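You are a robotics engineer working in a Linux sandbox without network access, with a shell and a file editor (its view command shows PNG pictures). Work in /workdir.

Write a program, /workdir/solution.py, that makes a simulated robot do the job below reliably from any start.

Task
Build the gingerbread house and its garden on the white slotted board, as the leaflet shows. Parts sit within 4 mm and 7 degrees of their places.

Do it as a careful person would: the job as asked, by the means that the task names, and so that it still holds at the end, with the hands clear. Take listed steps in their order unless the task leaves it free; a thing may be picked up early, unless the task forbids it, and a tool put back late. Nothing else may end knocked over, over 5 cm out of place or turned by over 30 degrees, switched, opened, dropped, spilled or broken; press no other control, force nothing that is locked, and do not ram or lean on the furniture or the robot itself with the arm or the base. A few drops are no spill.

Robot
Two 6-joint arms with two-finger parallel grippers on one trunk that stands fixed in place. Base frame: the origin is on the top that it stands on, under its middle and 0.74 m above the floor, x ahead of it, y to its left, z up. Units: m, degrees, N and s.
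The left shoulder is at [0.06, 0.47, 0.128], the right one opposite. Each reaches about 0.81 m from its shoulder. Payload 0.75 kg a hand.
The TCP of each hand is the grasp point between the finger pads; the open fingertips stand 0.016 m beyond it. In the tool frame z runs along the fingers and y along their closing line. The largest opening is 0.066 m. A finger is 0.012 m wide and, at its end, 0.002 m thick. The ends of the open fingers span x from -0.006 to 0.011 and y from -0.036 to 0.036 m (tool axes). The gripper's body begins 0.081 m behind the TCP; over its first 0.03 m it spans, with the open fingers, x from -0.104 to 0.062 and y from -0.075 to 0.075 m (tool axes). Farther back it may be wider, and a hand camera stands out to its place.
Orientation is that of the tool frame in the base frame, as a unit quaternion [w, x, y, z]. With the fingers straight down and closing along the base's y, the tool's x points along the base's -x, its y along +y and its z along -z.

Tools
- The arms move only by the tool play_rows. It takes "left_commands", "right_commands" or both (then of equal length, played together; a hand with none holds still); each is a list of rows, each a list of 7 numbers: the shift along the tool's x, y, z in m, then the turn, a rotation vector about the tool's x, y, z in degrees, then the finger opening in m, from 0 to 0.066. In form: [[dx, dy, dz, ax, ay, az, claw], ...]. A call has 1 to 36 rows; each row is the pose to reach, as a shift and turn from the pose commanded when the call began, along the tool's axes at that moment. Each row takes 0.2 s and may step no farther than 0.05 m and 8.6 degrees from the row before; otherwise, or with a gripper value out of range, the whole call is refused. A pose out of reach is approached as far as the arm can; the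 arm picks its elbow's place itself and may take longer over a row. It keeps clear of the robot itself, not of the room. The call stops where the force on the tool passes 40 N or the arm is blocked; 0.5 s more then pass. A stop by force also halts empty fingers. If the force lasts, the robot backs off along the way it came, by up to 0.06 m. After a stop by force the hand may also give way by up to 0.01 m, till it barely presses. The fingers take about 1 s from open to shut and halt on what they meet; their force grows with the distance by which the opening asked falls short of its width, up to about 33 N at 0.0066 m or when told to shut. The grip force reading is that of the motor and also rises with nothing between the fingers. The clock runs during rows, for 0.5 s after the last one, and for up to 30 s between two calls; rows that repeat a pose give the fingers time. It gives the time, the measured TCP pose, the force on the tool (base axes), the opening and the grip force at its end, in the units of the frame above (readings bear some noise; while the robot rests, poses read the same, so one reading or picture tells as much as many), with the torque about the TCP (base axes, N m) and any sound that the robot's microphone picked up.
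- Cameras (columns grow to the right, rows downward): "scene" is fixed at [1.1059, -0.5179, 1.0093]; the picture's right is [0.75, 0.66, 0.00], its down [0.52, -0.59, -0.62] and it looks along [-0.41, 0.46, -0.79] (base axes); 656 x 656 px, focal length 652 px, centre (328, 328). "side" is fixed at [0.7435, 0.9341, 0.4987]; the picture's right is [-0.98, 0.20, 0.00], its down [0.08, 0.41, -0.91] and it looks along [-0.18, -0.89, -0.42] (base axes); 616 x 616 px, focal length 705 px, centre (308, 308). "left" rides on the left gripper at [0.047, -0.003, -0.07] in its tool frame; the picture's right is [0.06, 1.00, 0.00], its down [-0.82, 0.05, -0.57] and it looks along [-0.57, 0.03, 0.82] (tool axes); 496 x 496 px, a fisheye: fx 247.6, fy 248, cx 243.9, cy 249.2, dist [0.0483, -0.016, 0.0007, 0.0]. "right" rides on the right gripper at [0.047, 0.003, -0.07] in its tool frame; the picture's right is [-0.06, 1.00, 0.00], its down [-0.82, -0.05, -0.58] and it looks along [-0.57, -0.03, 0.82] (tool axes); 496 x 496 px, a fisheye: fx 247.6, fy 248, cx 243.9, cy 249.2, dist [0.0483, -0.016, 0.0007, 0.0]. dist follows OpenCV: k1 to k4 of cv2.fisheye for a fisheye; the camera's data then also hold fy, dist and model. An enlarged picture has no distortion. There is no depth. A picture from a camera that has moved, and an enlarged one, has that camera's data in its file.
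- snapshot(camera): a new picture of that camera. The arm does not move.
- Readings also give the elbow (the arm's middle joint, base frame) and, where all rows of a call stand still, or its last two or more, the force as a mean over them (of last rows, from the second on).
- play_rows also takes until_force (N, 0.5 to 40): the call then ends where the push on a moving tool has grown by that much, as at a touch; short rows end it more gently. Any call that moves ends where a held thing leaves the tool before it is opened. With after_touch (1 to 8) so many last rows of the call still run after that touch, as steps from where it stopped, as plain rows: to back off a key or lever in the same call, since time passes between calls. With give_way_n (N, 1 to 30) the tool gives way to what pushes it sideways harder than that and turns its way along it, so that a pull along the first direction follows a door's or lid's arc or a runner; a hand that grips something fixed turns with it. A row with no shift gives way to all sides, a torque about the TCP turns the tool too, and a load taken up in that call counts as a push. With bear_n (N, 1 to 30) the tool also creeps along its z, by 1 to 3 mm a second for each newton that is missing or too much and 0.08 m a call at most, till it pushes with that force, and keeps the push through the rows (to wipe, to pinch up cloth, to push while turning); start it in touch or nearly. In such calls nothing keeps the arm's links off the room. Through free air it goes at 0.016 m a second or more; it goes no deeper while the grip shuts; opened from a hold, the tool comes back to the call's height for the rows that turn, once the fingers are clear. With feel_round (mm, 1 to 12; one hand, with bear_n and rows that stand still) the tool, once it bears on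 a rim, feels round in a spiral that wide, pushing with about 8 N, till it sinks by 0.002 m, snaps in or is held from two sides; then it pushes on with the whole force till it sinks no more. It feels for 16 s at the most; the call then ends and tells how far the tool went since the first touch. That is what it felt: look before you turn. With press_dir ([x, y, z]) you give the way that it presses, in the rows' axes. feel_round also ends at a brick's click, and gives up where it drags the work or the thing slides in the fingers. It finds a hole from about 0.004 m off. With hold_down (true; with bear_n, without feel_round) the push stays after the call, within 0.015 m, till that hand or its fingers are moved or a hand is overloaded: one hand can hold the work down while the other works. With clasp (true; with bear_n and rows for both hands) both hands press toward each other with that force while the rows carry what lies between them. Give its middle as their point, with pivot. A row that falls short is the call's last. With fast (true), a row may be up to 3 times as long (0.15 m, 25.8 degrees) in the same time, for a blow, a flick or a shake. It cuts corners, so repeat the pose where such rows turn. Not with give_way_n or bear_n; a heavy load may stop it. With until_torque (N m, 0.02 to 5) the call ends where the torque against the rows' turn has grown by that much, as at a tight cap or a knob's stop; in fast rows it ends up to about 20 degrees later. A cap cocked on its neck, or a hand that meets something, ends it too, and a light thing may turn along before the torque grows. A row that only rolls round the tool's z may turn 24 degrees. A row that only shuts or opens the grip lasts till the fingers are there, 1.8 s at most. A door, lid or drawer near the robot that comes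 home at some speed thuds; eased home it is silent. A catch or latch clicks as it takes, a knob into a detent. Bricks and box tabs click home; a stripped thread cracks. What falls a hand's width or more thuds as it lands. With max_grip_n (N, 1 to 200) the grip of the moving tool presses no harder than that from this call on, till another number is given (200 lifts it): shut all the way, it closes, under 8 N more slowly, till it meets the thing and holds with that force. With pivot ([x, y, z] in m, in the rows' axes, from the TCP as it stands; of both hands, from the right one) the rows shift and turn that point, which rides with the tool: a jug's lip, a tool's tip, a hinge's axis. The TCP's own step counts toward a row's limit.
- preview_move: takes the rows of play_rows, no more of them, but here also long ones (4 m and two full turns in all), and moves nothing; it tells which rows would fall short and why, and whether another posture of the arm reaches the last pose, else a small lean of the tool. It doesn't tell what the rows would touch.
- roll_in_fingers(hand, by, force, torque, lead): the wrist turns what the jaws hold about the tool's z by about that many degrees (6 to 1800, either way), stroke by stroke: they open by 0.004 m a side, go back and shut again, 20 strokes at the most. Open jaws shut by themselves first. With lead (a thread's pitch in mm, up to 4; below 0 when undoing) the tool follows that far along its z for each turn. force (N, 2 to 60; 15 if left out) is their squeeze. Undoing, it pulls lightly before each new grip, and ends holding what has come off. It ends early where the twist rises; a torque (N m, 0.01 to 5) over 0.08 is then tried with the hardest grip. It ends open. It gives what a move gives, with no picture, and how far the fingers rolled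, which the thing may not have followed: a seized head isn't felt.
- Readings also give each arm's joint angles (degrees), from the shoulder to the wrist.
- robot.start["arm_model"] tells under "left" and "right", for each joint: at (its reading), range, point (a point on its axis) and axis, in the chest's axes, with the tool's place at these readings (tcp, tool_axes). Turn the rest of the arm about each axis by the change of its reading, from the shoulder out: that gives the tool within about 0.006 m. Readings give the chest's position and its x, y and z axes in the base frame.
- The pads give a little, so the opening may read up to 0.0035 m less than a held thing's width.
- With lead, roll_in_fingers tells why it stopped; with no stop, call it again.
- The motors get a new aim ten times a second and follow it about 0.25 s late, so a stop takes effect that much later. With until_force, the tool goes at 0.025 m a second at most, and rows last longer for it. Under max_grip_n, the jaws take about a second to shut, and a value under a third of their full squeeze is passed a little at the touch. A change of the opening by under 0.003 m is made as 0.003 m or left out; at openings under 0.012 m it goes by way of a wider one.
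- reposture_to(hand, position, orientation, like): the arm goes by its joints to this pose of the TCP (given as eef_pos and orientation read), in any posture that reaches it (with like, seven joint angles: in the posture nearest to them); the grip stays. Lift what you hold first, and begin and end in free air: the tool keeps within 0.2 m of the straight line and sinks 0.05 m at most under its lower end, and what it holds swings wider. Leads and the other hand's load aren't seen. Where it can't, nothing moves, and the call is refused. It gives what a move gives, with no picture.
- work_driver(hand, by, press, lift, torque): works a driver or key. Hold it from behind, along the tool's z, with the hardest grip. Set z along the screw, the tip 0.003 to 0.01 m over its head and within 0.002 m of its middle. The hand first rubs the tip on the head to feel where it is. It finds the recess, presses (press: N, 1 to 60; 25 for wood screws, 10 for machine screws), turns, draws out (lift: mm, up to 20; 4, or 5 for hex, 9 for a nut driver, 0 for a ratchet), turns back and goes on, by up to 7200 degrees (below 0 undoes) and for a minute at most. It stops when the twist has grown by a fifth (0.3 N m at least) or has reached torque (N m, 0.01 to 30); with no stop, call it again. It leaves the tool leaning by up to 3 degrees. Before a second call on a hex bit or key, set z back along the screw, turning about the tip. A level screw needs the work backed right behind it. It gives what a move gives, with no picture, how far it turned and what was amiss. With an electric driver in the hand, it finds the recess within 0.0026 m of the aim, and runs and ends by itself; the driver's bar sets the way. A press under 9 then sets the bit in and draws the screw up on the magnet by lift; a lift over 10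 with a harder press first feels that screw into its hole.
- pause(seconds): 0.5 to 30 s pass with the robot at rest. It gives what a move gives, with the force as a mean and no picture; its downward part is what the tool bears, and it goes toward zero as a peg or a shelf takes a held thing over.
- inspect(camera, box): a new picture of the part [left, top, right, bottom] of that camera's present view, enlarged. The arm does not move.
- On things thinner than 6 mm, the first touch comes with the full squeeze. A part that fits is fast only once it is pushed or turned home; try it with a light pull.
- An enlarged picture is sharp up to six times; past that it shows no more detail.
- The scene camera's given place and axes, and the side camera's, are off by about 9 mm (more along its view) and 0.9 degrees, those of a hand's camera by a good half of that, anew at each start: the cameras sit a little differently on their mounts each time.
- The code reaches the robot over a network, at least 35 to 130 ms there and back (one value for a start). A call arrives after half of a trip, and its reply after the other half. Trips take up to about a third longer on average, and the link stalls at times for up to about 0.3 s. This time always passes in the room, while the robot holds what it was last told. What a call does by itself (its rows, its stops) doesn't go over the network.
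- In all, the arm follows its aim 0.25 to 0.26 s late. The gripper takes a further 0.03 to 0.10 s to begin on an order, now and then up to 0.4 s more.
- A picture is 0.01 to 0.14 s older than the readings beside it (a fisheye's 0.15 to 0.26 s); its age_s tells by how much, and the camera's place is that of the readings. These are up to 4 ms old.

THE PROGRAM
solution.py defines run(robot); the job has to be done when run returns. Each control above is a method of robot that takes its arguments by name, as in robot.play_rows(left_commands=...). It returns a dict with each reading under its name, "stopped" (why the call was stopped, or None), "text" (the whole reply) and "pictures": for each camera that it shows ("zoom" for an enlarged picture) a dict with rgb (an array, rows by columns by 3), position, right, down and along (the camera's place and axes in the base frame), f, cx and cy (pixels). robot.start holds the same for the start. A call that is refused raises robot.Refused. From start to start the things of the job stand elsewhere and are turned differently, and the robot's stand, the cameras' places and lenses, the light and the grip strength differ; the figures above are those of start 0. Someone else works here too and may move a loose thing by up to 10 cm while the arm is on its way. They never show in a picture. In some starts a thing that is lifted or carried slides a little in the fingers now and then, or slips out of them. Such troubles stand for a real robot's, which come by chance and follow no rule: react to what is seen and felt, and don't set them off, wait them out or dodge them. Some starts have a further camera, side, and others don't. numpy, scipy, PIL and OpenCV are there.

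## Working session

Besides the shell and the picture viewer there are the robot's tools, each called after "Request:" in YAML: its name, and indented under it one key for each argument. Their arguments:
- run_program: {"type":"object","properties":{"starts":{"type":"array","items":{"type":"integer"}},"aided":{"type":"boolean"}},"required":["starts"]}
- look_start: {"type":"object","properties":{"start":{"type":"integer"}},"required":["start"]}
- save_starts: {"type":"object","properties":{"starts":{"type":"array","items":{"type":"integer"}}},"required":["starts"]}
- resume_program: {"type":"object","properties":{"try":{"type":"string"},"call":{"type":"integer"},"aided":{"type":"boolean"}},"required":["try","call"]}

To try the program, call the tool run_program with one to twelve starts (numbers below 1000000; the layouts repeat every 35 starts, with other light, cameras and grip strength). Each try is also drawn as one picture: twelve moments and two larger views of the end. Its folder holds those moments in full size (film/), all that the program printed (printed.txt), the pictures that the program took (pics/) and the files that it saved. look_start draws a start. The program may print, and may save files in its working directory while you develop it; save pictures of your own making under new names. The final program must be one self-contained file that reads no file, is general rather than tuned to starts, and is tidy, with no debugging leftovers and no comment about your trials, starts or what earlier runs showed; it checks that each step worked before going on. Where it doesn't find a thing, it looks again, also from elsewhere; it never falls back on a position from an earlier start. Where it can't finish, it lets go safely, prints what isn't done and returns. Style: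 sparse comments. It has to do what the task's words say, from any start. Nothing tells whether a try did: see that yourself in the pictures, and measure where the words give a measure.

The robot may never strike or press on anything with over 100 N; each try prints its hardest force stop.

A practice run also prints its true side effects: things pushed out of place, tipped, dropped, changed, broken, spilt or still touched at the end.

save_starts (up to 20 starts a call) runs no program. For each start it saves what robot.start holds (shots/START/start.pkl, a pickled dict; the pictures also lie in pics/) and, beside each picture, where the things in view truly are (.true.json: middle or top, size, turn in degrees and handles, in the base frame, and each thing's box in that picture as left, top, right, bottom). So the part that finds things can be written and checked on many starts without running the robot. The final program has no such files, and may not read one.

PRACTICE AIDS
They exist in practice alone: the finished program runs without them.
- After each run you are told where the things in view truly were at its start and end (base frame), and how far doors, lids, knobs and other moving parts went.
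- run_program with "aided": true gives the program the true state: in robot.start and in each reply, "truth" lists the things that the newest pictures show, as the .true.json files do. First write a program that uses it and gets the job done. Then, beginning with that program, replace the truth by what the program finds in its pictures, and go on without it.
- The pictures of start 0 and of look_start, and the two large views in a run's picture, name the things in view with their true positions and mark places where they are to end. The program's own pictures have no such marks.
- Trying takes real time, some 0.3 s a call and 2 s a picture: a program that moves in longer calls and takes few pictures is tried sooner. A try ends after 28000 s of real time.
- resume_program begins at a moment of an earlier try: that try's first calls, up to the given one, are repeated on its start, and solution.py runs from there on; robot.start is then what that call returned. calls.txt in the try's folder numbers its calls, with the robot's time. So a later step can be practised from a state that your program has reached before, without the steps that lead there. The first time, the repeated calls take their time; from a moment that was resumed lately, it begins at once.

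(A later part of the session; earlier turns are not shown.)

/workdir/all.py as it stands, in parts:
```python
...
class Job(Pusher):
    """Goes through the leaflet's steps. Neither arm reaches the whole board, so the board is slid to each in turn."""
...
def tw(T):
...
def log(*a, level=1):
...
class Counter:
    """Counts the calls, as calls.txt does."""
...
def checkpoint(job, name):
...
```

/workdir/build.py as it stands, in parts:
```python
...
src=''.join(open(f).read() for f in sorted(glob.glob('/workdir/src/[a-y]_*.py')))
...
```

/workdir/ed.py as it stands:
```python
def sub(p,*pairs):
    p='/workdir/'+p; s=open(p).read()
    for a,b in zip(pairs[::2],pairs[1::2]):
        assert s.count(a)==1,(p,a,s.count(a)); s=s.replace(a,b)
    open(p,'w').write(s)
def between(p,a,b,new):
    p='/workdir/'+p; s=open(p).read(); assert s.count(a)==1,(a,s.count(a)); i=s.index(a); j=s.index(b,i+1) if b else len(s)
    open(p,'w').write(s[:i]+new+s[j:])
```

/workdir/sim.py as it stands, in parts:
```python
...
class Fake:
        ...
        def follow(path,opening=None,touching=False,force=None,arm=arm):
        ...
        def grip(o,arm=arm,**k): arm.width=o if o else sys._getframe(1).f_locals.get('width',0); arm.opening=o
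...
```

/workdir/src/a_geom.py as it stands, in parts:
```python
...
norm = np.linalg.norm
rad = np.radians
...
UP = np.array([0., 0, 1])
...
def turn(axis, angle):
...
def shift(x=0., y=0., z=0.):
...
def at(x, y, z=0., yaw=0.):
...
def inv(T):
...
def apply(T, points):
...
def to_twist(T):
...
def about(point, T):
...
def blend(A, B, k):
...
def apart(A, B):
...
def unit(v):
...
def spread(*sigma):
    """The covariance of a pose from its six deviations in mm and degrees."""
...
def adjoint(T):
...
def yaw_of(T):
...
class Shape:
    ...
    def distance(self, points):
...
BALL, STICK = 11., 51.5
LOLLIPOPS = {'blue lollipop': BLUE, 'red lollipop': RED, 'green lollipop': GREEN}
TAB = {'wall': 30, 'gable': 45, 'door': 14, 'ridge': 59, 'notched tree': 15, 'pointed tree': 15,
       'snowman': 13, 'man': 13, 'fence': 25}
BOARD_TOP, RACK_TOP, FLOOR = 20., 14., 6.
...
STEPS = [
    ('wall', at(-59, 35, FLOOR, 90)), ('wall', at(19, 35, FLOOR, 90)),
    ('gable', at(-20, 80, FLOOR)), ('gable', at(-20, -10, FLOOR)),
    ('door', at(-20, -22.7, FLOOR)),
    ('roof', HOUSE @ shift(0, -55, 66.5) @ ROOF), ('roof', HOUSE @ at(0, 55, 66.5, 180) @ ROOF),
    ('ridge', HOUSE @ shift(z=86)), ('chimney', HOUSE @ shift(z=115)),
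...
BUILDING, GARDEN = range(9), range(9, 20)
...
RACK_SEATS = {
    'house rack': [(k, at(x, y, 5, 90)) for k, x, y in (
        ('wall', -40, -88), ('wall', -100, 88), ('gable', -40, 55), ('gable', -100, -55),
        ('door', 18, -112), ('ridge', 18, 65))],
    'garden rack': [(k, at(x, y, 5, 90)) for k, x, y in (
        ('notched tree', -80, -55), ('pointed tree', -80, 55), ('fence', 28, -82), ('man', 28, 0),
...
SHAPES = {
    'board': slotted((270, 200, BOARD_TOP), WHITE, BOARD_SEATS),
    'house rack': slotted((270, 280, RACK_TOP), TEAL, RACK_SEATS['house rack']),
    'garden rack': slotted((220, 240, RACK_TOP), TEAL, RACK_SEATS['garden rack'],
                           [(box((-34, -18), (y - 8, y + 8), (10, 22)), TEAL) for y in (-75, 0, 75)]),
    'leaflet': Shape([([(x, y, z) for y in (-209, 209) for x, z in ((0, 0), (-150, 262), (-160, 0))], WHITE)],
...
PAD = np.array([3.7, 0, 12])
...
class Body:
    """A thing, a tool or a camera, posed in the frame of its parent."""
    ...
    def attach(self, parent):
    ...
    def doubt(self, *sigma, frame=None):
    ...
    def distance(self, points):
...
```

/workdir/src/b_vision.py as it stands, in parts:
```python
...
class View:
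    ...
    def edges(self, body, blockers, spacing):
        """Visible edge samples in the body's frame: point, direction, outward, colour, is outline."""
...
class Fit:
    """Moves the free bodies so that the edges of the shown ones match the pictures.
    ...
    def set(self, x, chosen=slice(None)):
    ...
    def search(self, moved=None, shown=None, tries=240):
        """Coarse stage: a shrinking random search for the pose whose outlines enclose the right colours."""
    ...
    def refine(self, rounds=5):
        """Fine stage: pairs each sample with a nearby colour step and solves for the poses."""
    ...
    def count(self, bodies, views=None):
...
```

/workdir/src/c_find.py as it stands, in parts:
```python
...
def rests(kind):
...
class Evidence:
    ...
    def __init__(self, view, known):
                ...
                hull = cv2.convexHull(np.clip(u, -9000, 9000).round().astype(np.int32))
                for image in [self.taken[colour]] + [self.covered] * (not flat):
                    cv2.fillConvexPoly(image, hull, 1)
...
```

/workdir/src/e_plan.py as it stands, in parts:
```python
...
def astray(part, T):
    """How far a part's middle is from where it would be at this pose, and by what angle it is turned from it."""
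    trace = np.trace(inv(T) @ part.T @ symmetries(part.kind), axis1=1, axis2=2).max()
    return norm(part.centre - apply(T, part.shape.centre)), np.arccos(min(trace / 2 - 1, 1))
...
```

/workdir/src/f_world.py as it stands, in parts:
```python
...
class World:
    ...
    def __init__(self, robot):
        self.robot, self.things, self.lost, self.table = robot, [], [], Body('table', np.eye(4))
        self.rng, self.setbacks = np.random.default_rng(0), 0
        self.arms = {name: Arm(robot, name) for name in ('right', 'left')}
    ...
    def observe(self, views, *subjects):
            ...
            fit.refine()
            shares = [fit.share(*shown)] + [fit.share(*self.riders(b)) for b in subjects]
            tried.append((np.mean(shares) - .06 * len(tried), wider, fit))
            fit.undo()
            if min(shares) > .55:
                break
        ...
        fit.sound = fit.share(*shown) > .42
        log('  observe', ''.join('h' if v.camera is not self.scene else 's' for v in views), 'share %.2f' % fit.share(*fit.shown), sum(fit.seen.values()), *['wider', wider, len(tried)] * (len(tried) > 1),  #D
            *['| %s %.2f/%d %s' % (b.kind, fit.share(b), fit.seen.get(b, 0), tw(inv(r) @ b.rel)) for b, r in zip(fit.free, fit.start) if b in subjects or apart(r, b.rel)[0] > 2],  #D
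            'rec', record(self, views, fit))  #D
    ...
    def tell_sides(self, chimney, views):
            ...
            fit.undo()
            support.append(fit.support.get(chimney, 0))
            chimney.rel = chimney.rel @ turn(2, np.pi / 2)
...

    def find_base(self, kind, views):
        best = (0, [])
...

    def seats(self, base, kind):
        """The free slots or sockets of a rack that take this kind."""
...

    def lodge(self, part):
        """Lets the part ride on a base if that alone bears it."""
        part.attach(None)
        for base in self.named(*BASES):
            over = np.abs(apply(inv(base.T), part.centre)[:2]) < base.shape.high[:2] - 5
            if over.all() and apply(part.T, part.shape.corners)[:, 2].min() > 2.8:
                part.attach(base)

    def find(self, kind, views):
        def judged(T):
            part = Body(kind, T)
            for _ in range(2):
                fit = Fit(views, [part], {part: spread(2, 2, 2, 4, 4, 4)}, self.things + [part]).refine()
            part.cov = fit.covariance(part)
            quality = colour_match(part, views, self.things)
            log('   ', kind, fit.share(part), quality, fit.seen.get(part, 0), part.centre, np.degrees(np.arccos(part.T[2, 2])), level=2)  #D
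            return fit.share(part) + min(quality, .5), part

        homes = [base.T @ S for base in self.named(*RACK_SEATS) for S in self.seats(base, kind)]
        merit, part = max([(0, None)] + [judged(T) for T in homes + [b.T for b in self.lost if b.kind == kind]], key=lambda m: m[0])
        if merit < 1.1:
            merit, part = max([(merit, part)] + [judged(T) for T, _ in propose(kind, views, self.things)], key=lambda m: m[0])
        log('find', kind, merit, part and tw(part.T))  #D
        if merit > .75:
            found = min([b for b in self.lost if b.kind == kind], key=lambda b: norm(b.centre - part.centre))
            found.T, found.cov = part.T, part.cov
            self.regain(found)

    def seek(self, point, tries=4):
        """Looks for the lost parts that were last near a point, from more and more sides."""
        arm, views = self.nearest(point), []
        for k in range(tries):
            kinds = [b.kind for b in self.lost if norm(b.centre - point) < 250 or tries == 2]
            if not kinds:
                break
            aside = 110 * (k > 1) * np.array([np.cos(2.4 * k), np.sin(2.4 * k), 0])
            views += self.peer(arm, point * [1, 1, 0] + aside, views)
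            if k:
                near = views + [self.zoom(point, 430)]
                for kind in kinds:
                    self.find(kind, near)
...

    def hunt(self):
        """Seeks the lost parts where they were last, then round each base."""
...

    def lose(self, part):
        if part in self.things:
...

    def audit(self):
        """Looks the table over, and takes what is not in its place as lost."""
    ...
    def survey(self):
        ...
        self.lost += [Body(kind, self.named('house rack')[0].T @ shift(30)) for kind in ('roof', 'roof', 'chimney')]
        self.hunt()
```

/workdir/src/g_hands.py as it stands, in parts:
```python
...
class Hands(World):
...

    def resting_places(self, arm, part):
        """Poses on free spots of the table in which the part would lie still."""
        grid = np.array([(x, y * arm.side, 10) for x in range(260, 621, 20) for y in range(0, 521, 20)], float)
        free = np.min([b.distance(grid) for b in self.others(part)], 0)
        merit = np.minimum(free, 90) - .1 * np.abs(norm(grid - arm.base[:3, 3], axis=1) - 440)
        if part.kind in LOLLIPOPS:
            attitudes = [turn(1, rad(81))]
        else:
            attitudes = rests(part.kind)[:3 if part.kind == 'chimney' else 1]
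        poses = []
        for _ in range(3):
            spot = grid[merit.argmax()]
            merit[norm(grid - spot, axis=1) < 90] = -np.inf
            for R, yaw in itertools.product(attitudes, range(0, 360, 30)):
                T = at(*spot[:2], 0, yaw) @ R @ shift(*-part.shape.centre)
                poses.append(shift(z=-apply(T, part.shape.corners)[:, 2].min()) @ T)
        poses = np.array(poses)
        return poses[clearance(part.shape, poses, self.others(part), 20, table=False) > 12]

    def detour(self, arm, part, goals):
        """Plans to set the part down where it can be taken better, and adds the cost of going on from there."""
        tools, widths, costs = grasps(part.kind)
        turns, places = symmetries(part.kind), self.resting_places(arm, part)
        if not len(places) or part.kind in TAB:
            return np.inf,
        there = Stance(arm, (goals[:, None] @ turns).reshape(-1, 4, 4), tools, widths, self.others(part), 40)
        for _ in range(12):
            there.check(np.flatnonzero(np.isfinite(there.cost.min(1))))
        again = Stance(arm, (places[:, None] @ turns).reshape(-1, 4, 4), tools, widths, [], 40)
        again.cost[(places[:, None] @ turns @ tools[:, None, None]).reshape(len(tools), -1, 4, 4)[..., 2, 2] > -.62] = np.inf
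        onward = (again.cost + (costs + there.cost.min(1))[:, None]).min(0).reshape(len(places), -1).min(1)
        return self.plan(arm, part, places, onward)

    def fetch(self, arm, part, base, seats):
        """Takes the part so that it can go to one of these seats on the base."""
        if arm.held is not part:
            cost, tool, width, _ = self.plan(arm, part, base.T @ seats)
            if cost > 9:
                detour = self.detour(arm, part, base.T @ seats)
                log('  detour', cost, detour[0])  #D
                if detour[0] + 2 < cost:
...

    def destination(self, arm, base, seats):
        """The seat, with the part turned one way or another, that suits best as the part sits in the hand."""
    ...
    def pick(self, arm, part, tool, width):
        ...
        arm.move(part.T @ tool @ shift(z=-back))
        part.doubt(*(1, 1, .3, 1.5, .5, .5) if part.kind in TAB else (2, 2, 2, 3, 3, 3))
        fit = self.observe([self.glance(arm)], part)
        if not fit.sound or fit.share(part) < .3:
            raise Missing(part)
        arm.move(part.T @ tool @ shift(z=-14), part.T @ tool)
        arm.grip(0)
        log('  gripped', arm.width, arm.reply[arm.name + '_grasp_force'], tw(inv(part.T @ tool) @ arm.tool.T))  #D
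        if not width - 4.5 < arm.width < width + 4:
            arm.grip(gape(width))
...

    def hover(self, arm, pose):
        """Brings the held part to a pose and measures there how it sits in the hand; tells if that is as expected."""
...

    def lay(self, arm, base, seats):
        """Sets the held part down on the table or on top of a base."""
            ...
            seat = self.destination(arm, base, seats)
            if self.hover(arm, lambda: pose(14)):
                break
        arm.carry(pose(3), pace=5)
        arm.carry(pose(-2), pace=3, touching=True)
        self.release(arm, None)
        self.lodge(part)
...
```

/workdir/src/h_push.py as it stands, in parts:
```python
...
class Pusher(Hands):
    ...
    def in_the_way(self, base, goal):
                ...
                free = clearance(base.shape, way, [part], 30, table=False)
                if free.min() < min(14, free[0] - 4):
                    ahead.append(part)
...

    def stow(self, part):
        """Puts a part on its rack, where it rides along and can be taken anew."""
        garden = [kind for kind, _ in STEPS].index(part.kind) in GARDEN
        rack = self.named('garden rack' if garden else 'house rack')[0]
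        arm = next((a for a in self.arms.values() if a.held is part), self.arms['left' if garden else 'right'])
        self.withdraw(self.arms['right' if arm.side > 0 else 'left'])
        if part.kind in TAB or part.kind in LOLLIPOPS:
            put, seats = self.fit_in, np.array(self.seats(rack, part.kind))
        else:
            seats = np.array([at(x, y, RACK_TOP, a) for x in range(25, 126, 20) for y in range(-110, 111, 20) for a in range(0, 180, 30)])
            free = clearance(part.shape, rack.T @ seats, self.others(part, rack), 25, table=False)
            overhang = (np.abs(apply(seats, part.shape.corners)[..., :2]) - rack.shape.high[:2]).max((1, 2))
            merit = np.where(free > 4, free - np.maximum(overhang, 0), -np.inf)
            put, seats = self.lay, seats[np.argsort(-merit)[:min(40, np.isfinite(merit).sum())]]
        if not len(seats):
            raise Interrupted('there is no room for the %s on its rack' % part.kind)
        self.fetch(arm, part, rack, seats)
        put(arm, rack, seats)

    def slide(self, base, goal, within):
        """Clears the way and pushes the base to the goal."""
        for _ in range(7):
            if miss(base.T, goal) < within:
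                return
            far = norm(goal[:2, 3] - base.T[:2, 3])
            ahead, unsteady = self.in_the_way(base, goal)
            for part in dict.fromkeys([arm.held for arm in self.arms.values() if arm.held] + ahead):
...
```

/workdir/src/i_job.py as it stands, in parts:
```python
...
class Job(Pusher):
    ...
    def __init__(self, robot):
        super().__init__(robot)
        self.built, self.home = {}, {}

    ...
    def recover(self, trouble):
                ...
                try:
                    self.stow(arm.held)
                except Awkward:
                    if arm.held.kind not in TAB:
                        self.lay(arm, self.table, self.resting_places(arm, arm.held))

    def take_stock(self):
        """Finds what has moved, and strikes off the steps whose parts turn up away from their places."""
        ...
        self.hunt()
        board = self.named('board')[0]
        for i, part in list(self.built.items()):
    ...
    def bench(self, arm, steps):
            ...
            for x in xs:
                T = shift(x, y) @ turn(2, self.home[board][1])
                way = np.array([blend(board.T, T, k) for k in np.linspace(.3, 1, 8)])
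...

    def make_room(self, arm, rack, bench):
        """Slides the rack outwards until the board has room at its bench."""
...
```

```bash
cd /workdir; python3 - <<'E'
from ed import *
sub('src/c_find.py',"for image in [self.taken[colour]] + [self.covered] * (not flat):","for image in (list(self.taken) if body.kind == 'leaflet' else [self.taken[colour]]) + [self.covered] * (not flat):")
sub('src/e_plan.py','''    trace = np.trace(inv(T) @ part.T''','''    if part.shape.ball:
        return norm(apply(part.T, part.shape.ball[0]) - apply(T, part.shape.ball[0])), np.arccos(part.T[:3, 2] @ T[:3, 2] * .9999) / 2
    trace = np.trace(inv(T) @ part.T''')
sub('src/f_world.py',"self.rng, self.setbacks = np.random.default_rng(0), 0","self.rng, self.setbacks, self.lanes = np.random.default_rng(0), 0, []",
"[fit.share(*self.riders(b)) for b in subjects]\n            tried","[fit.agreement(*self.riders(b)) for b in subjects]\n            tried",
"if min(shares) > .55:","if min(shares) > .52:",
"sum(fit.seen.values())","int(fit.seen(*shown))","fit.share(b), fit.seen.get(b, 0), tw","fit.agreement(b), fit.seen(b), tw",
"support.append(fit.support.get(chimney, 0))","support.append(fit.count([chimney])[2])")
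between('src/f_world.py',"    def find_base(self, kind, views):","    def seats(self",'''    def locate(self, base, group, views):
        """Looks all over the table for a base and what stands on it, and tells whether it was found."""
        known, best = self.others(*group), (.45, base.T)
        for T, _ in propose(base.kind, views, known, 3):
            for a in (0, np.pi)[:1 + (base.kind == 'board')]:
                base.T = T @ turn(2, a)
                fit = Fit(views, group, {base: spread(6, 6, 8, 1, 1, 2)}, known + group).search().refine()
                best = max(best, (fit.share(*group), shift(*base.T[:2, 3]) @ turn(2, yaw_of(base.T))), key=lambda b: b[0])
        base.T = best[1]
        base.doubt(8, 8, 0, 0, 0, 2)
        log('base', base.kind, best[0], tw(base.T))  #D
        return best[0] > .45

    def find_base(self, kind, views):
        base = Body(kind, np.eye(4))
        group = [base] + [Body(k, S, base) for k, S in RACK_SEATS.get(kind, ()) if k in TAB]
        if not self.named(kind) and self.locate(base, group, views):
            self.things += group

''')
between('src/f_world.py',"    def lodge(self, part):","    def seek(self",'''    def lodge(self, part):
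        """Rests the part on the table if it lies about that low, or lets it ride on a base if that alone bears it."""
        part.attach(None)
        lowest = apply(part.T, part.shape.corners)[:, 2].min()
        for base in self.named(*BASES):
            if np.all(np.abs(apply(inv(base.T), part.centre)[:2]) < base.shape.high[:2] - 5) and lowest > 2.8:
                part.attach(base)
        if part.shape.ball:
            lowest = apply(part.T, part.shape.ball[0])[2] - BALL
        if part.parent is None and lowest < 4:
            part.T = shift(z=-lowest) @ part.T

    def loosen(self, part):
        """Allows for how a part at rest may lean in its slot or have stirred."""
        if part.kind in TAB and part.T[2, 2] > .9:
            part.doubt(.7, .6, .4, 4, .7, .7, frame=part.T @ shift(z=5))
        else:
            middle = part.shape.ball[0] if part.shape.ball else part.shape.centre
            part.doubt(2, 2, .7, 3, 3, 4, frame=shift(*apply(part.T, middle)))

    def find(self, kind, views):
        def judged(T, known):
            part = Body(kind, T)
            self.loosen(part)
            if known:
                Fit(views, [part], {part: part.cov}, self.things + [part]).search().refine()
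            for _ in range(2 - known):
                fit = Fit(views, [part], {part: spread(2, 2, 2, 4, 4, 4)}, self.things + [part]).refine()
            part.cov = fit.covariance(part)
            quality, aloft = colour_match(part, views, self.things), gaps(part.shape, part.T[None], self.things)[0]
            log('   ', kind, fit.share(part), quality, fit.seen(part), part.centre, np.degrees(np.arccos(part.T[2, 2])), aloft, level=2)  #D
            return fit.share(part) + min(quality, .5) - .1 * max(aloft - 4, 0), part

        homes = [base.T @ S for base in self.named(*RACK_SEATS) for S in self.seats(base, kind)]
        merit, part = max([judged(T, True) for T in homes + [b.T for b in self.lost if b.kind == kind]], key=lambda m: m[0])
        if merit < 1.15:
            merit, part = max([(merit, part)] + [judged(T, False) for T, _ in propose(kind, views, self.things)], key=lambda m: m[0])
        log('find', kind, merit, tw(part.T), np.degrees(np.arccos(part.T[2, 2])))  #D
        if merit > .75:
            found = min([b for b in self.lost if b.kind == kind], key=lambda b: norm(b.centre - part.centre))
            found.T, found.cov = part.T, part.cov
            self.regain(found)

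''')
between('src/f_world.py',"    def hunt(self):","    def lose(self",'''    def hunt(self, parts):
        """Seeks these lost parts where they were last, then round each base."""
        for part in list(parts):
            if part in self.lost:
                self.seek(part.centre)
        for base in self.named(*BASES):
            if set(parts) & set(self.lost):
                self.seek(base.centre, 2)

''')
between('src/f_world.py',"    def audit(self):",None,'''    def audit(self, closer=()):
        """Looks the table over, and takes what is not in its place as lost."""
        views = [self.overview()]
        fit = self.observe(views)
        for base in self.named(*BASES):
            if fit.share(*self.riders(base)) < .55:
                base.doubt(20, 20, 0, 0, 0, 4)
                if self.observe(views, base).share(*self.riders(base)) < .5:
                    self.locate(base, self.riders(base), views)
        views += [*closer] + [self.zoom(b.centre + 15 * UP, 2.7 * b.shape.radius) for b in self.named(*BASES)]
        fit = self.observe(views)
        for part in fit.shown:
            held = any(arm.held is part for arm in self.arms.values())
            if part.kind not in BASES and not held and fit.seen(part) > 15 and fit.agreement(part) < .35:
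                rel = part.rel
                self.loosen(part)
                share = self.observe(views, part).share(part)
                log('  audit', part.kind, fit.agreement(part), fit.seen(part), share, colour_match(part, views, self.others(part)))  #D
                if share < .5 or apart(rel, part.rel)[0] > 6:
                    part.rel = rel
                    if fit.share(part) < .35 and colour_match(part, views, self.others(part)) < .15:
                        self.lose(part)

    def survey(self):
        """Clears the view, and finds the board, the racks, the leaflet and the loose parts."""
        for arm in self.arms.values():
            arm.resync()
            arm.follow(arm.timed([arm.q, np.r_[rad(35 * arm.side), arm.q[1:]]], 34.))
            self.withdraw(arm)
            for waist in (0, 20, 50, None):
                if arm.calibrate():
                    break
                if waist is None:
                    raise Failed('the fingertips are not to be seen')
                self.travel(arm, np.r_[rad(waist * arm.side), arm.q[1:]])
        views, given = [self.overview()], self.scene.T
        for kind in BASES[::-1]:
            self.find_base(kind, views)
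        self.observe(views)
        self.find_base('leaflet', views)
        for kind, arm in itertools.product(BASES, self.arms.values()):
            if not self.named(kind):
                self.find_base(kind, [self.overview()] + self.peer(arm, np.array([500, 200 * arm.side, 0]), distance=400))
                self.withdraw(arm)
        if len(self.named(*BASES)) < 3:
            raise Failed('the board or a rack is not to be found')
        views += [self.zoom(b.centre + 15 * UP, 2.5 * b.shape.radius) for b in self.named(*BASES)]
        self.scene.doubt(2, 2, 2, .1, .1, .1)
        for body in self.named(*BASES):
            body.doubt(2, 2, 0, 0, 0, .5)
        self.observe(views)
        # The pictures leave a shift and turn of everything over the table open; the camera's given pose settles it.
        weights = 1 / np.r_[5, 5, 8, rad([.5, .5, .5])]
        x, y, yaw = -np.linalg.lstsq(adjoint(inv(given))[:, [0, 1, 5]] * weights[:, None], to_twist(inv(given) @ self.scene.T) * weights, rcond=None)[0]
        for body in self.named(*BASES, 'leaflet') + [self.scene]:
            body.T = shift(x, y) @ turn(2, yaw) @ body.T
        self.lost = [Body(kind, self.named('garden rack')[0].T) for kind in LOLLIPOPS]
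        self.lost += [Body(kind, self.named('house rack')[0].T @ shift(30)) for kind in ('roof', 'roof', 'chimney')]
        self.hunt(self.lost)
''')

between('src/g_hands.py',"    def resting_places(","    def destination(",'''    def resting_places(self, arm, part):
        """Poses in which the part would lie still on the table, clear of everything and of the ways of the bases."""
        others = self.others(part) + self.lanes
        grid = np.array([(x, y * arm.side, 10) for x in range(230, 601, 10) for y in range(0, 521, 10)], float)
        free = np.min([b.distance(grid) for b in others], 0)
        merit = np.minimum(free, 65) - .4 * np.maximum(np.abs(norm((grid - arm.base[:3, 3])[:, :2], axis=1) - 390) - 120, 0)
        merit -= .02 * norm(grid - part.centre, axis=1)
        if part.kind in LOLLIPOPS:
            attitudes = [turn(1, rad(80.3))]
        else:
            attitudes = rests(part.kind)[:3 if part.kind == 'chimney' else 1]
        poses = []
        for _ in range(4):
            spot = grid[merit.argmax()]
            merit[norm(grid - spot, axis=1) < 60] = -np.inf
            for R, yaw in itertools.product(attitudes, range(0, 360, 30)):
                T = at(*spot[:2], 0, yaw) @ R @ shift(*-part.shape.centre)
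                poses.append(shift(z=-apply(T, part.shape.corners)[:, 2].min()) @ T)
        poses = np.array(poses)
        return poses[clearance(part.shape, poses, others, 20, table=False) > 16]

    def detour(self, arm, part, goals=None):
        """Plans to set the part down where it can be taken well, and adds the cost of going on to the goals from there."""
        tools, widths, costs = grasps(part.kind)
        turns, places = symmetries(part.kind), self.resting_places(arm, part)
        if not len(places) or part.kind in TAB:
            return np.inf,
        if goals is not None:
            there = Stance(arm, (goals[:, None] @ turns).reshape(-1, 4, 4), tools, widths, self.others(part), 40)
            for _ in range(12):
                there.check(np.flatnonzero(np.isfinite(there.cost.min(1))))
            costs = costs + there.cost.min(1)
        again = Stance(arm, (places[:, None] @ turns).reshape(-1, 4, 4), tools, widths, [], 40)
        again.cost[(places[:, None] @ turns @ tools[:, None, None]).reshape(len(tools), -1, 4, 4)[..., 2, 2] > -.62] = np.inf
        onward = (again.cost + costs[:, None]).min(0).reshape(len(places), -1).min(1)
        return self.plan(arm, part, places, onward)

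    def set_aside(self, arm, part, plan):
        log('ASIDE', part.kind, plan[0], *plan[1:] and (apply(plan[3], part.shape.centre), 'tilt', np.degrees(np.arccos(-plan[1][2, 2]))))  #D
        if plan[0] == np.inf:
            raise Interrupted('the %s cannot be set aside' % part.kind)
        self.pick(arm, part, *plan[1:3])
        self.lay(arm, self.table, plan[3][None])

    def fetch(self, arm, part, base, seats):
        """Takes the part so that it can go to one of these seats on the base."""
        if arm.held is not part:
            cost, tool, width, _ = self.plan(arm, part, base.T @ seats)
            if cost > 6:
                detour = self.detour(arm, part, base.T @ seats)
                log('  detour', cost, detour[0])  #D
                if detour[0] + 2 < cost:
                    self.set_aside(arm, part, detour)
                    cost, tool, width, _ = self.plan(arm, part, base.T @ seats)
            log('FETCH', part.kind, cost, apply(tool, PAD), 'tilt', np.degrees(np.arccos(-tool[2, 2])))  #D
            if cost == np.inf:
                raise Interrupted('the %s cannot be brought to its place' % part.kind)
            self.pick(arm, part, tool, width)

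''')
sub('src/g_hands.py','''        part.doubt(*(1, 1, .3, 1.5, .5, .5) if part.kind in TAB else (2, 2, 2, 3, 3, 3))
        fit = self.observe([self.glance(arm)], part)
        if not fit.sound or fit.share(part) < .3:
            raise Missing(part)
''','''        self.loosen(part)
        expected, fit = part.T, self.observe([self.glance(arm)], part)
        if not fit.sound or fit.share(part) < max(.55 * bool(part.shape.ball) - .08 * self.setbacks, .3):
            raise Missing(part)
        far, turned = apart(expected @ tool, part.T @ tool)
        if (far > 12 or turned > rad(12)) and room(arm, arm.joints(part.T @ tool)[None], self.things, gape(width), 3)[0] < 0:
            raise Interrupted('the %s has moved' % part.kind)
''',"if not width - 4.5 < arm.width < width + 4:","if not .8 * width - 2.5 < arm.width < width + 4:")
between('src/g_hands.py',"    def hover(","    def lay(",'''    def measure(self, arm):
        """Finds how the held part sits in the hand."""
        part = arm.held
        part.doubt(*(1.5, .2, 1.5, 3, 5, 3) if part.shape.ball else (2, .2, 2.5, .7, 3, .7), frame=arm.tool.T @ shift(*PAD))
        fit = self.observe([self.glance(arm), self.zoom(part.centre, 170)], part)
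        if part.kind == 'chimney' and fit.sound:
            self.tell_sides(part, fit.views)
        return fit

    def display(self, arm):
        """Lifts and turns the held part so that the fixed camera sees it well."""
        part, choices = arm.held, [(0, raised(arm, arm.q, 70))]
        poses = [shift(z=z) @ about(part.centre, turn(2, rad(a))) @ arm.tool.T for z in (70, 110) for a in range(-90, 91, 30)]
        for q in arm.joints(np.array(poses)):
            if np.isfinite(strain(q)) and room(arm, q[None], self.others(part), arm.width, 12, part)[0] > 10:
                arm.tool.T = arm.poses(q)[2]
                facing = abs(part.T[:3, 1] @ unit(self.scene.T[:3, 3] - part.centre)) if part.kind in TAB else 1
                shown = len(self.whole.edges(part, self.things + arm.fingers + arm.palm, .5))
                choices.append((shown * (min(facing, .4) + .2) / (4 + strain(q) + norm(q - arm.q)), q))
        arm.locate(arm.q)
        self.travel(arm, max(choices, key=lambda c: c[0])[1])

    def hover(self, arm, pose):
        """Brings the held part to a pose and measures there how it sits in the hand; tells if that is as expected."""
        part = arm.held
        above = arm.joints(shift(z=22) @ pose() @ inv(part.rel))
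        if apart(part.T, pose())[0] > 45 or apart(part.T, pose())[1] > rad(25):
            self.travel(arm, above if np.isfinite(strain(above)) else raised(arm, arm.joints(pose() @ inv(part.rel)), 22))
        arm.carry(pose())
        expected, fit = part.rel, self.measure(arm)
        far, turned = apart(expected, part.rel)
        confirmed = fit.seen(part, views=fit.views[1:]) > 40 and fit.share(part, views=fit.views[1:]) > .4
        if fit.sound and fit.share(part) > .3 and (confirmed or far < 3.5):
            return far < 7 and turned < rad(9)
        log('  display', far, fit.seen(part, views=fit.views[1:]), fit.share(part, views=fit.views[1:]))  #D
        part.rel = expected
        self.display(arm)
        fit = self.measure(arm)
        if not fit.sound or fit.share(part) < .3:
            raise Awkward('the %s is not to be made out in the hand' % part.kind)
        return False

    def release(self, arm, parent):
        part = arm.held
        arm.relax()
        part.attach(parent)
        arm.held = None
        arm.grip(gape(arm.width))
        arm.move(arm.tool.T @ shift(z=-18), arm.tool.T @ shift(z=-45))
        part.doubt(2, 2, 2, 2, 2, 2)
        fit = self.observe([self.glance(arm), self.zoom(part.centre, 200)], part)
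        if fit.sound and fit.seen(part) > 20 and fit.share(part) < .25:
            raise Missing(part)

''')

sub('src/h_push.py',"if free.min() < min(14, free[0] - 4):","if free.min() < min(14, free[0] - 4) or free.min() < 4 and not part.shape.ball:","            self.hunt()\n","            self.hunt(unsteady)\n")
between('src/h_push.py',"    def stow(self, part):","    def slide(",'''    def stow(self, part):
        """Puts a part on its rack, or else on the table, where it is out of the way and can be taken anew."""
        garden = [kind for kind, _ in STEPS].index(part.kind) in GARDEN
        rack = self.named('garden rack' if garden else 'house rack')[0]
        arm = next((a for a in self.arms.values() if a.held is part), self.arms['left' if garden else 'right'])
        self.withdraw(self.arms['right' if arm.side > 0 else 'left'])
        if part.kind in TAB:
            seats = np.array(self.seats(rack, part.kind))
            if not len(seats):
                raise Interrupted('there is no room for the %s on its rack' % part.kind)
            self.fetch(arm, part, rack, seats)
            return self.fit_in(arm, rack, seats)
        if not garden:
            seats = np.array([at(x, y, RACK_TOP, a) for x in range(20, 121, 10) for y in range(-120, 121, 10) for a in range(0, 180, 30)])
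            free = clearance(part.shape, rack.T @ seats, self.others(part, rack), 25, table=False)
            overhang = (np.abs(apply(seats, part.shape.corners)[..., :2]) - rack.shape.high[:2]).max((1, 2))
            merit = np.where(free > 5, free - .3 * np.maximum(overhang, 0), -np.inf)
            seats = seats[np.argsort(-merit)[:min(120, np.isfinite(merit).sum()):3]]
            if len(seats) and (arm.held or self.plan(arm, part, rack.T @ seats)[0] < 15):
                self.fetch(arm, part, rack, seats)
                return self.lay(arm, rack, seats)
        if arm.held:
            return self.lay(arm, self.table, self.resting_places(arm, part))
        self.set_aside(arm, part, self.detour(arm, part))

''')

between('src/i_job.py',"    def take_stock(self):","        board = self.named",'''    def take_stock(self, closer=()):
        """Finds what has moved, and strikes off the steps whose parts turn up away from their places."""
        self.audit(closer)
        self.hunt(self.lost)
''')
between('src/i_job.py',"    def make_room(",None,'''    def berth(self, arm, rack):
        """Where the rack leaves room for the board at this arm's bench."""
        edge = (apply(self.benches[arm], SHAPES['board'].corners)[:, 1] * arm.side).max()
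        dy = arm.side * max(edge + 28 + rack.shape.high[1] - arm.side * rack.T[1, 3], 0)
        x = np.clip(465, rack.T[0, 3] - .4 * abs(dy), rack.T[0, 3] + .2 * abs(dy))
        return at(x, rack.T[1, 3] + dy, 0, np.degrees(yaw_of(rack.T)) * .3)

    def step(self, arm, i):
        board, (kind, seat) = self.named('board')[0], STEPS[i]
        if miss(board.T, self.benches[arm]) > 35:
            self.slide(board, self.benches[arm], 20)
        self.withdraw(self.arms['left' if arm.side < 0 else 'right'])
        if arm.held and arm.held.kind != kind:
            self.stow(arm.held)
        parts = [p for p in self.named(kind) if p not in self.built.values()]
        if not parts:
            raise Interrupted('no %s is to be found' % kind)
        goals = (board.T @ seat)[None]
        part = arm.held or min(parts, key=lambda p: (p.parent is not board, parts[1:] and self.plan(arm, p, goals)[0]))
        self.fetch(arm, part, board, seat[None])
        seat = self.fit_in(arm, board, seat[None])
        far, turned = astray(part, board.T @ seat)
        if far > (3 if kind == 'roof' else 6) or turned > rad(6 if kind == 'roof' else 12):
            raise Interrupted('the %s is not in its place' % kind)
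        part.rel, self.built[i] = seat, part
        checkpoint(self, 'step%d' % i)  #D

    def inspect(self, arm):
        """Looks at the work from two sides and from the fixed camera."""
        board, views = self.named('board')[0], []
        for _ in range(2):
            views += self.peer(arm, apply(board.T, (0, -25, 40)), views)
        self.withdraw(arm)
        self.take_stock(views)

    def build(self, arm, steps):
        self.persist(self.slide, self.named('board')[0], self.benches[arm], 15)
        if steps is GARDEN:
            self.lanes = []
        checkpoint(self, 'bench_' + arm.name)  #D
        for _ in range(3):
            for i in steps:
                if i not in self.built:
                    self.persist(self.step, arm, i)
            self.persist(self.inspect, arm)
            if all(i in self.built for i in steps):
                return
        raise Failed('parts do not stay in their places')

    def work(self):
        right, left = self.arms['right'], self.arms['left']
        if not self.things:  #D
            self.survey()  #I
            self.home = {b: b.T for b in self.named(*BASES)}  #I
            checkpoint(self, 'survey')  #D
        board, house, garden = [self.named(k)[0] for k in BASES]
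        if not self.built:  #D
            self.benches = {right: self.bench(right, BUILDING), left: self.bench(left, GARDEN)}  #I
            berths = {garden: self.berth(left, garden), house: self.berth(right, house)}  #I
            ways = [(rack, rack.T, T) for rack, T in berths.items()] + [(board, T, self.benches[right]) for T in (board.T, self.benches[left])]  #I
            self.lanes = [Body(base.kind, blend(start, end, k)) for base, start, end in ways for k in (0, .25, .5, .75, 1)]  #I
            for rack, T in berths.items():  #I
                self.persist(self.slide, rack, T, 22)  #I
        if 9 not in self.built and self.lanes:  #D
            self.build(right, BUILDING)  #I
        self.build(left, GARDEN)
        checkpoint(self, 'built')  #D
        for base in (board, house, garden):
            self.persist(self.slide, base, self.home[base], 25)
        for arm in self.arms.values():
            self.persist(self.withdraw, arm)
        log('DONE', [round(float(miss(b.T, self.home[b]))) for b in self.home])  #D
''')
sub('src/i_job.py',"turn(2, self.home[board][1])","turn(2, yaw_of(board.T))","self.built, self.home = {}, {}","self.built, self.home, self.benches = {}, {}, {}",
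"""                try:
                    self.stow(arm.held)
                except Awkward:
                    if arm.held.kind not in TAB:
                        self.lay(arm, self.table, self.resting_places(arm, arm.held))
""","""                self.stow(arm.held)
""")
E
cat build.py sim.py
```

```text
"""build.py [final | tail.py]: writes solution.py"""
import glob,sys,re
src=''.join(open(f).read() for f in sorted(glob.glob('/workdir/src/[a-y]_*.py')))
if sys.argv[1:]==['final']:
    src=''.join(l for l in src.splitlines(True) if not l.rstrip().endswith('#D'))
else:
    src+=open('/workdir/src/z_debug.txt').read()
    for f in sys.argv[1:]: src+='\n\n'+open(f).read()
compile(src,'solution.py','exec')
open('/workdir/solution.py','w').write(src)
print(len(src.splitlines()),'lines')
# kinematic dry run: sim.py START | checkpoint.pkl
from dev import *
class Fake:
    class Refused(Exception): pass
    def __init__(s,n): s.start=start(n)
def perfect(job):
    rows=[0]
    class F:
        sound=True; seen={}
        def share(s,*a): return 1.
    job.observe=lambda *a:F(); job.glance=job.overview=job.zoom=lambda *a:None; job.robot.n=0; job.lost=[]
    def lose(p):
        if p.parent is None:
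            T=p.T; d=T[:3,2]*[1,1,0]
            if p.kind in LOLLIPOPS: p.T=shift(*apply(T,(0,0,STICK))[:2],BALL)@turn(2,np.arctan2(d[1],d[0]))@turn(1,rad(81))@shift(z=-STICK)
            else: p.T=shift(*T[:2,3])@turn(2,yaw_of(T))
    job.lose=lose; job.tell_sides=job.audit=lambda *a:None; job.persist=lambda f,*a:f(*a)
    for arm in job.arms.values():
        def follow(path,opening=None,touching=False,force=None,arm=arm):
            if not touching:
                c=room(arm,np.array(path),job.others(arm.held),arm.width if opening is None else opening,5,arm.held)[3:]
                if len(c) and c.min()<0: print('      TOUCH %.1f'%c.min(),c.argmin(),len(c),traceback.extract_stack()[-3].name)
            rows[0]+=len(path); arm.locate(np.array(path[-1])); arm.aim=arm.q
            if opening is not None: arm.opening=opening; arm.width=arm.width if arm.held else opening
        def grip(o,arm=arm,**k): arm.width=o if o else sys._getframe(1).f_locals.get('width',0); arm.opening=o
        arm.follow=follow; arm.grip=grip; arm.in_step=True
    return rows
import dev
_log=dev.log
def _flog(*a,level=1):
    if level==1 and str(a[0])[:2]!='  ' and a[0]!='RESULT' or a[0]=='  detour': _log(*a)
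dev.log=_flog
for a in sys.argv[1:]:
    print('=====',a)
    if a.isdigit():
        job=Job(Fake(int(a))); B=job.things=true_world(int(a)); B.append(Body('leaflet',at(min(300,B[0].T[0,3]-160),0)))
        h,g=[job.named(k)[0] for k in RACK_SEATS]
        B+=[Body('roof',h.T@at(90,-70,14,70),h),Body('roof',h.T@at(110,80,14,10),h),Body('chimney',h.T@at(20,-40,14,30),h),Body('blue lollipop',g.T@at(-26,0,5),g),
            Body('red lollipop',g.T@at(0,170,2.7,100)@turn(1,rad(81))),Body('green lollipop',g.T@at(-130,0,2.7,10)@turn(1,rad(-81)))]
        job.home={b:(b.T,yaw_of(b.T)) for b in job.named(*BASES)}
    else: job=restore(Counter(Fake(0)),a)
    rows=perfect(job)
    try: job.work()
    except Exception: print(traceback.format_exc()[-700:])
    print('rows',rows,[round(float(miss(b.T,job.home[b][0]))) for b in job.home])
```

```bash
cd /workdir; python3 - <<'E'
from ed import *
sub('build.py',"    src=''.join(l for l in src.splitlines(True) if not l.rstrip().endswith('#D'))\n","    src=''.join(l[4:-5]+'\\n' if l.endswith('  #I\\n') else l for l in src.splitlines(True) if not l.rstrip().endswith('#D'))\n")
sub('src/g_hands.py','''            if self.hover(arm, lambda: pose(14)):
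                break
''','''            if self.hover(arm, lambda: pose(14)):
                break
        else:
            raise Awkward('the %s does not stay still in the hand' % part.kind)
''')
sub('sim.py',"sound=True; seen={}\n        def share(s,*a): return 1.","sound=True; views=[0,0]\n        def share(s,*a,**k): return 1.\n        def seen(s,*a,**k): return 99",
"job.home={b:(b.T,yaw_of(b.T)) for","job.home={b:b.T for","job.home[b][0]","job.home[b]","job.tell_sides=job.audit=lambda *a:None;","job.tell_sides=job.audit=lambda *a:None; job.inspect=job.withdraw;",
"turn(1,rad(81))@shift(z=-STICK)","turn(1,rad(80.3))@shift(z=-STICK)")
E
cat > x4.py <<'E'
def run(robot):
    try:
        robot = Counter(robot)
        job = Job(robot)
        job.survey()
        job.home = {b: b.T for b in job.named(*BASES)}
        checkpoint(job, 'survey')
        import resource
        log('LOST', [b.kind for b in job.lost], 'mem', resource.getrusage(resource.RUSAGE_SELF).ru_maxrss // 1024)
    except Exception:
        log(traceback.format_exc()); print(traceback.format_exc()[-200:])
E
python3 build.py x4.py; time python3 sim.py 6 2>&1 | cut -c1-170 | tail -50
```

```text
2297 lines
===== 6
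   3  bench right 3.19 [ 443.6 -190.     0.     0.     0.    90. ]
  13  bench left 3.35 [427.4 190.    0.    0.    0.   90. ]
  15  ASIDE red lollipop 5.21 [260.   280.     7.33] tilt 80.00
  18  ASIDE green lollipop 5.83 [290.   390.     7.33] tilt 80.00
  18  PUSH garden rack [543.3 278.3   0.    0.    0.   -7.3] to [465.5 473.    0.    0.    0.   -2.2] 3.68 ('left', array([  66., -120.]), array([ -0. ,  28.2, 177.8]), a
  19  PUSH house rack [ 520. -315.    0.    0.    0.    0.] to [ 465. -493.    0.    0.    0.    0.] 6.23 ('right', array([ 54., 140.]), array([11.8, 11.8, 89.4]), array(
  19  PUSH board [521. -18.   0.   0.   0.  90.] to [ 443.6 -190.     0.     0.     0.    90. ] 1.82 ('left', array([135., -60.]), array([-44.9, -26.5, 167.4]), array([ -
  19  FETCH wall 0.00 [ 0.  0. 51.] tilt 0.00
    try: job.work()
         ~~~~~~~~^^
  File "/workdir/all.py", line 2184, in work
    self.build(right, BUILDING)  #I
    ~~~~~~~~~~^^^^^^^^^^^^^^^^^
  File "/workdir/all.py", line 2163, in build
    self.persist(self.step, arm, i)
    ~~~~~~~~~~~~^^^^^^^^^^^^^^^^^^^
  File "/workdir/sim.py", line 18, in <lambda>
    job.lose=lose; job.tell_sides=job.audit=lambda *a:None; job.inspect=job.withdraw; job.persist=lambda f,*a:f(*a)
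                                                                                                              ~^^^^
  File "/workdir/all.py", line 2143, in step
    raise Interrupted('the %s is not in its place' % kind)
dev.Interrupted: the wall is not in its place

rows [609] [189, 186, 209]
real	0m21.131s
user	0m19.937s
sys	0m0.985s
```

```bash
cd /workdir; python3 - <<'E'
from ed import *
sub('sim.py',"dev.log=_flog\n","dev.log=_flog; dev.astray=lambda *a:(0,0)\n")
E
```

```text
(no output)
```

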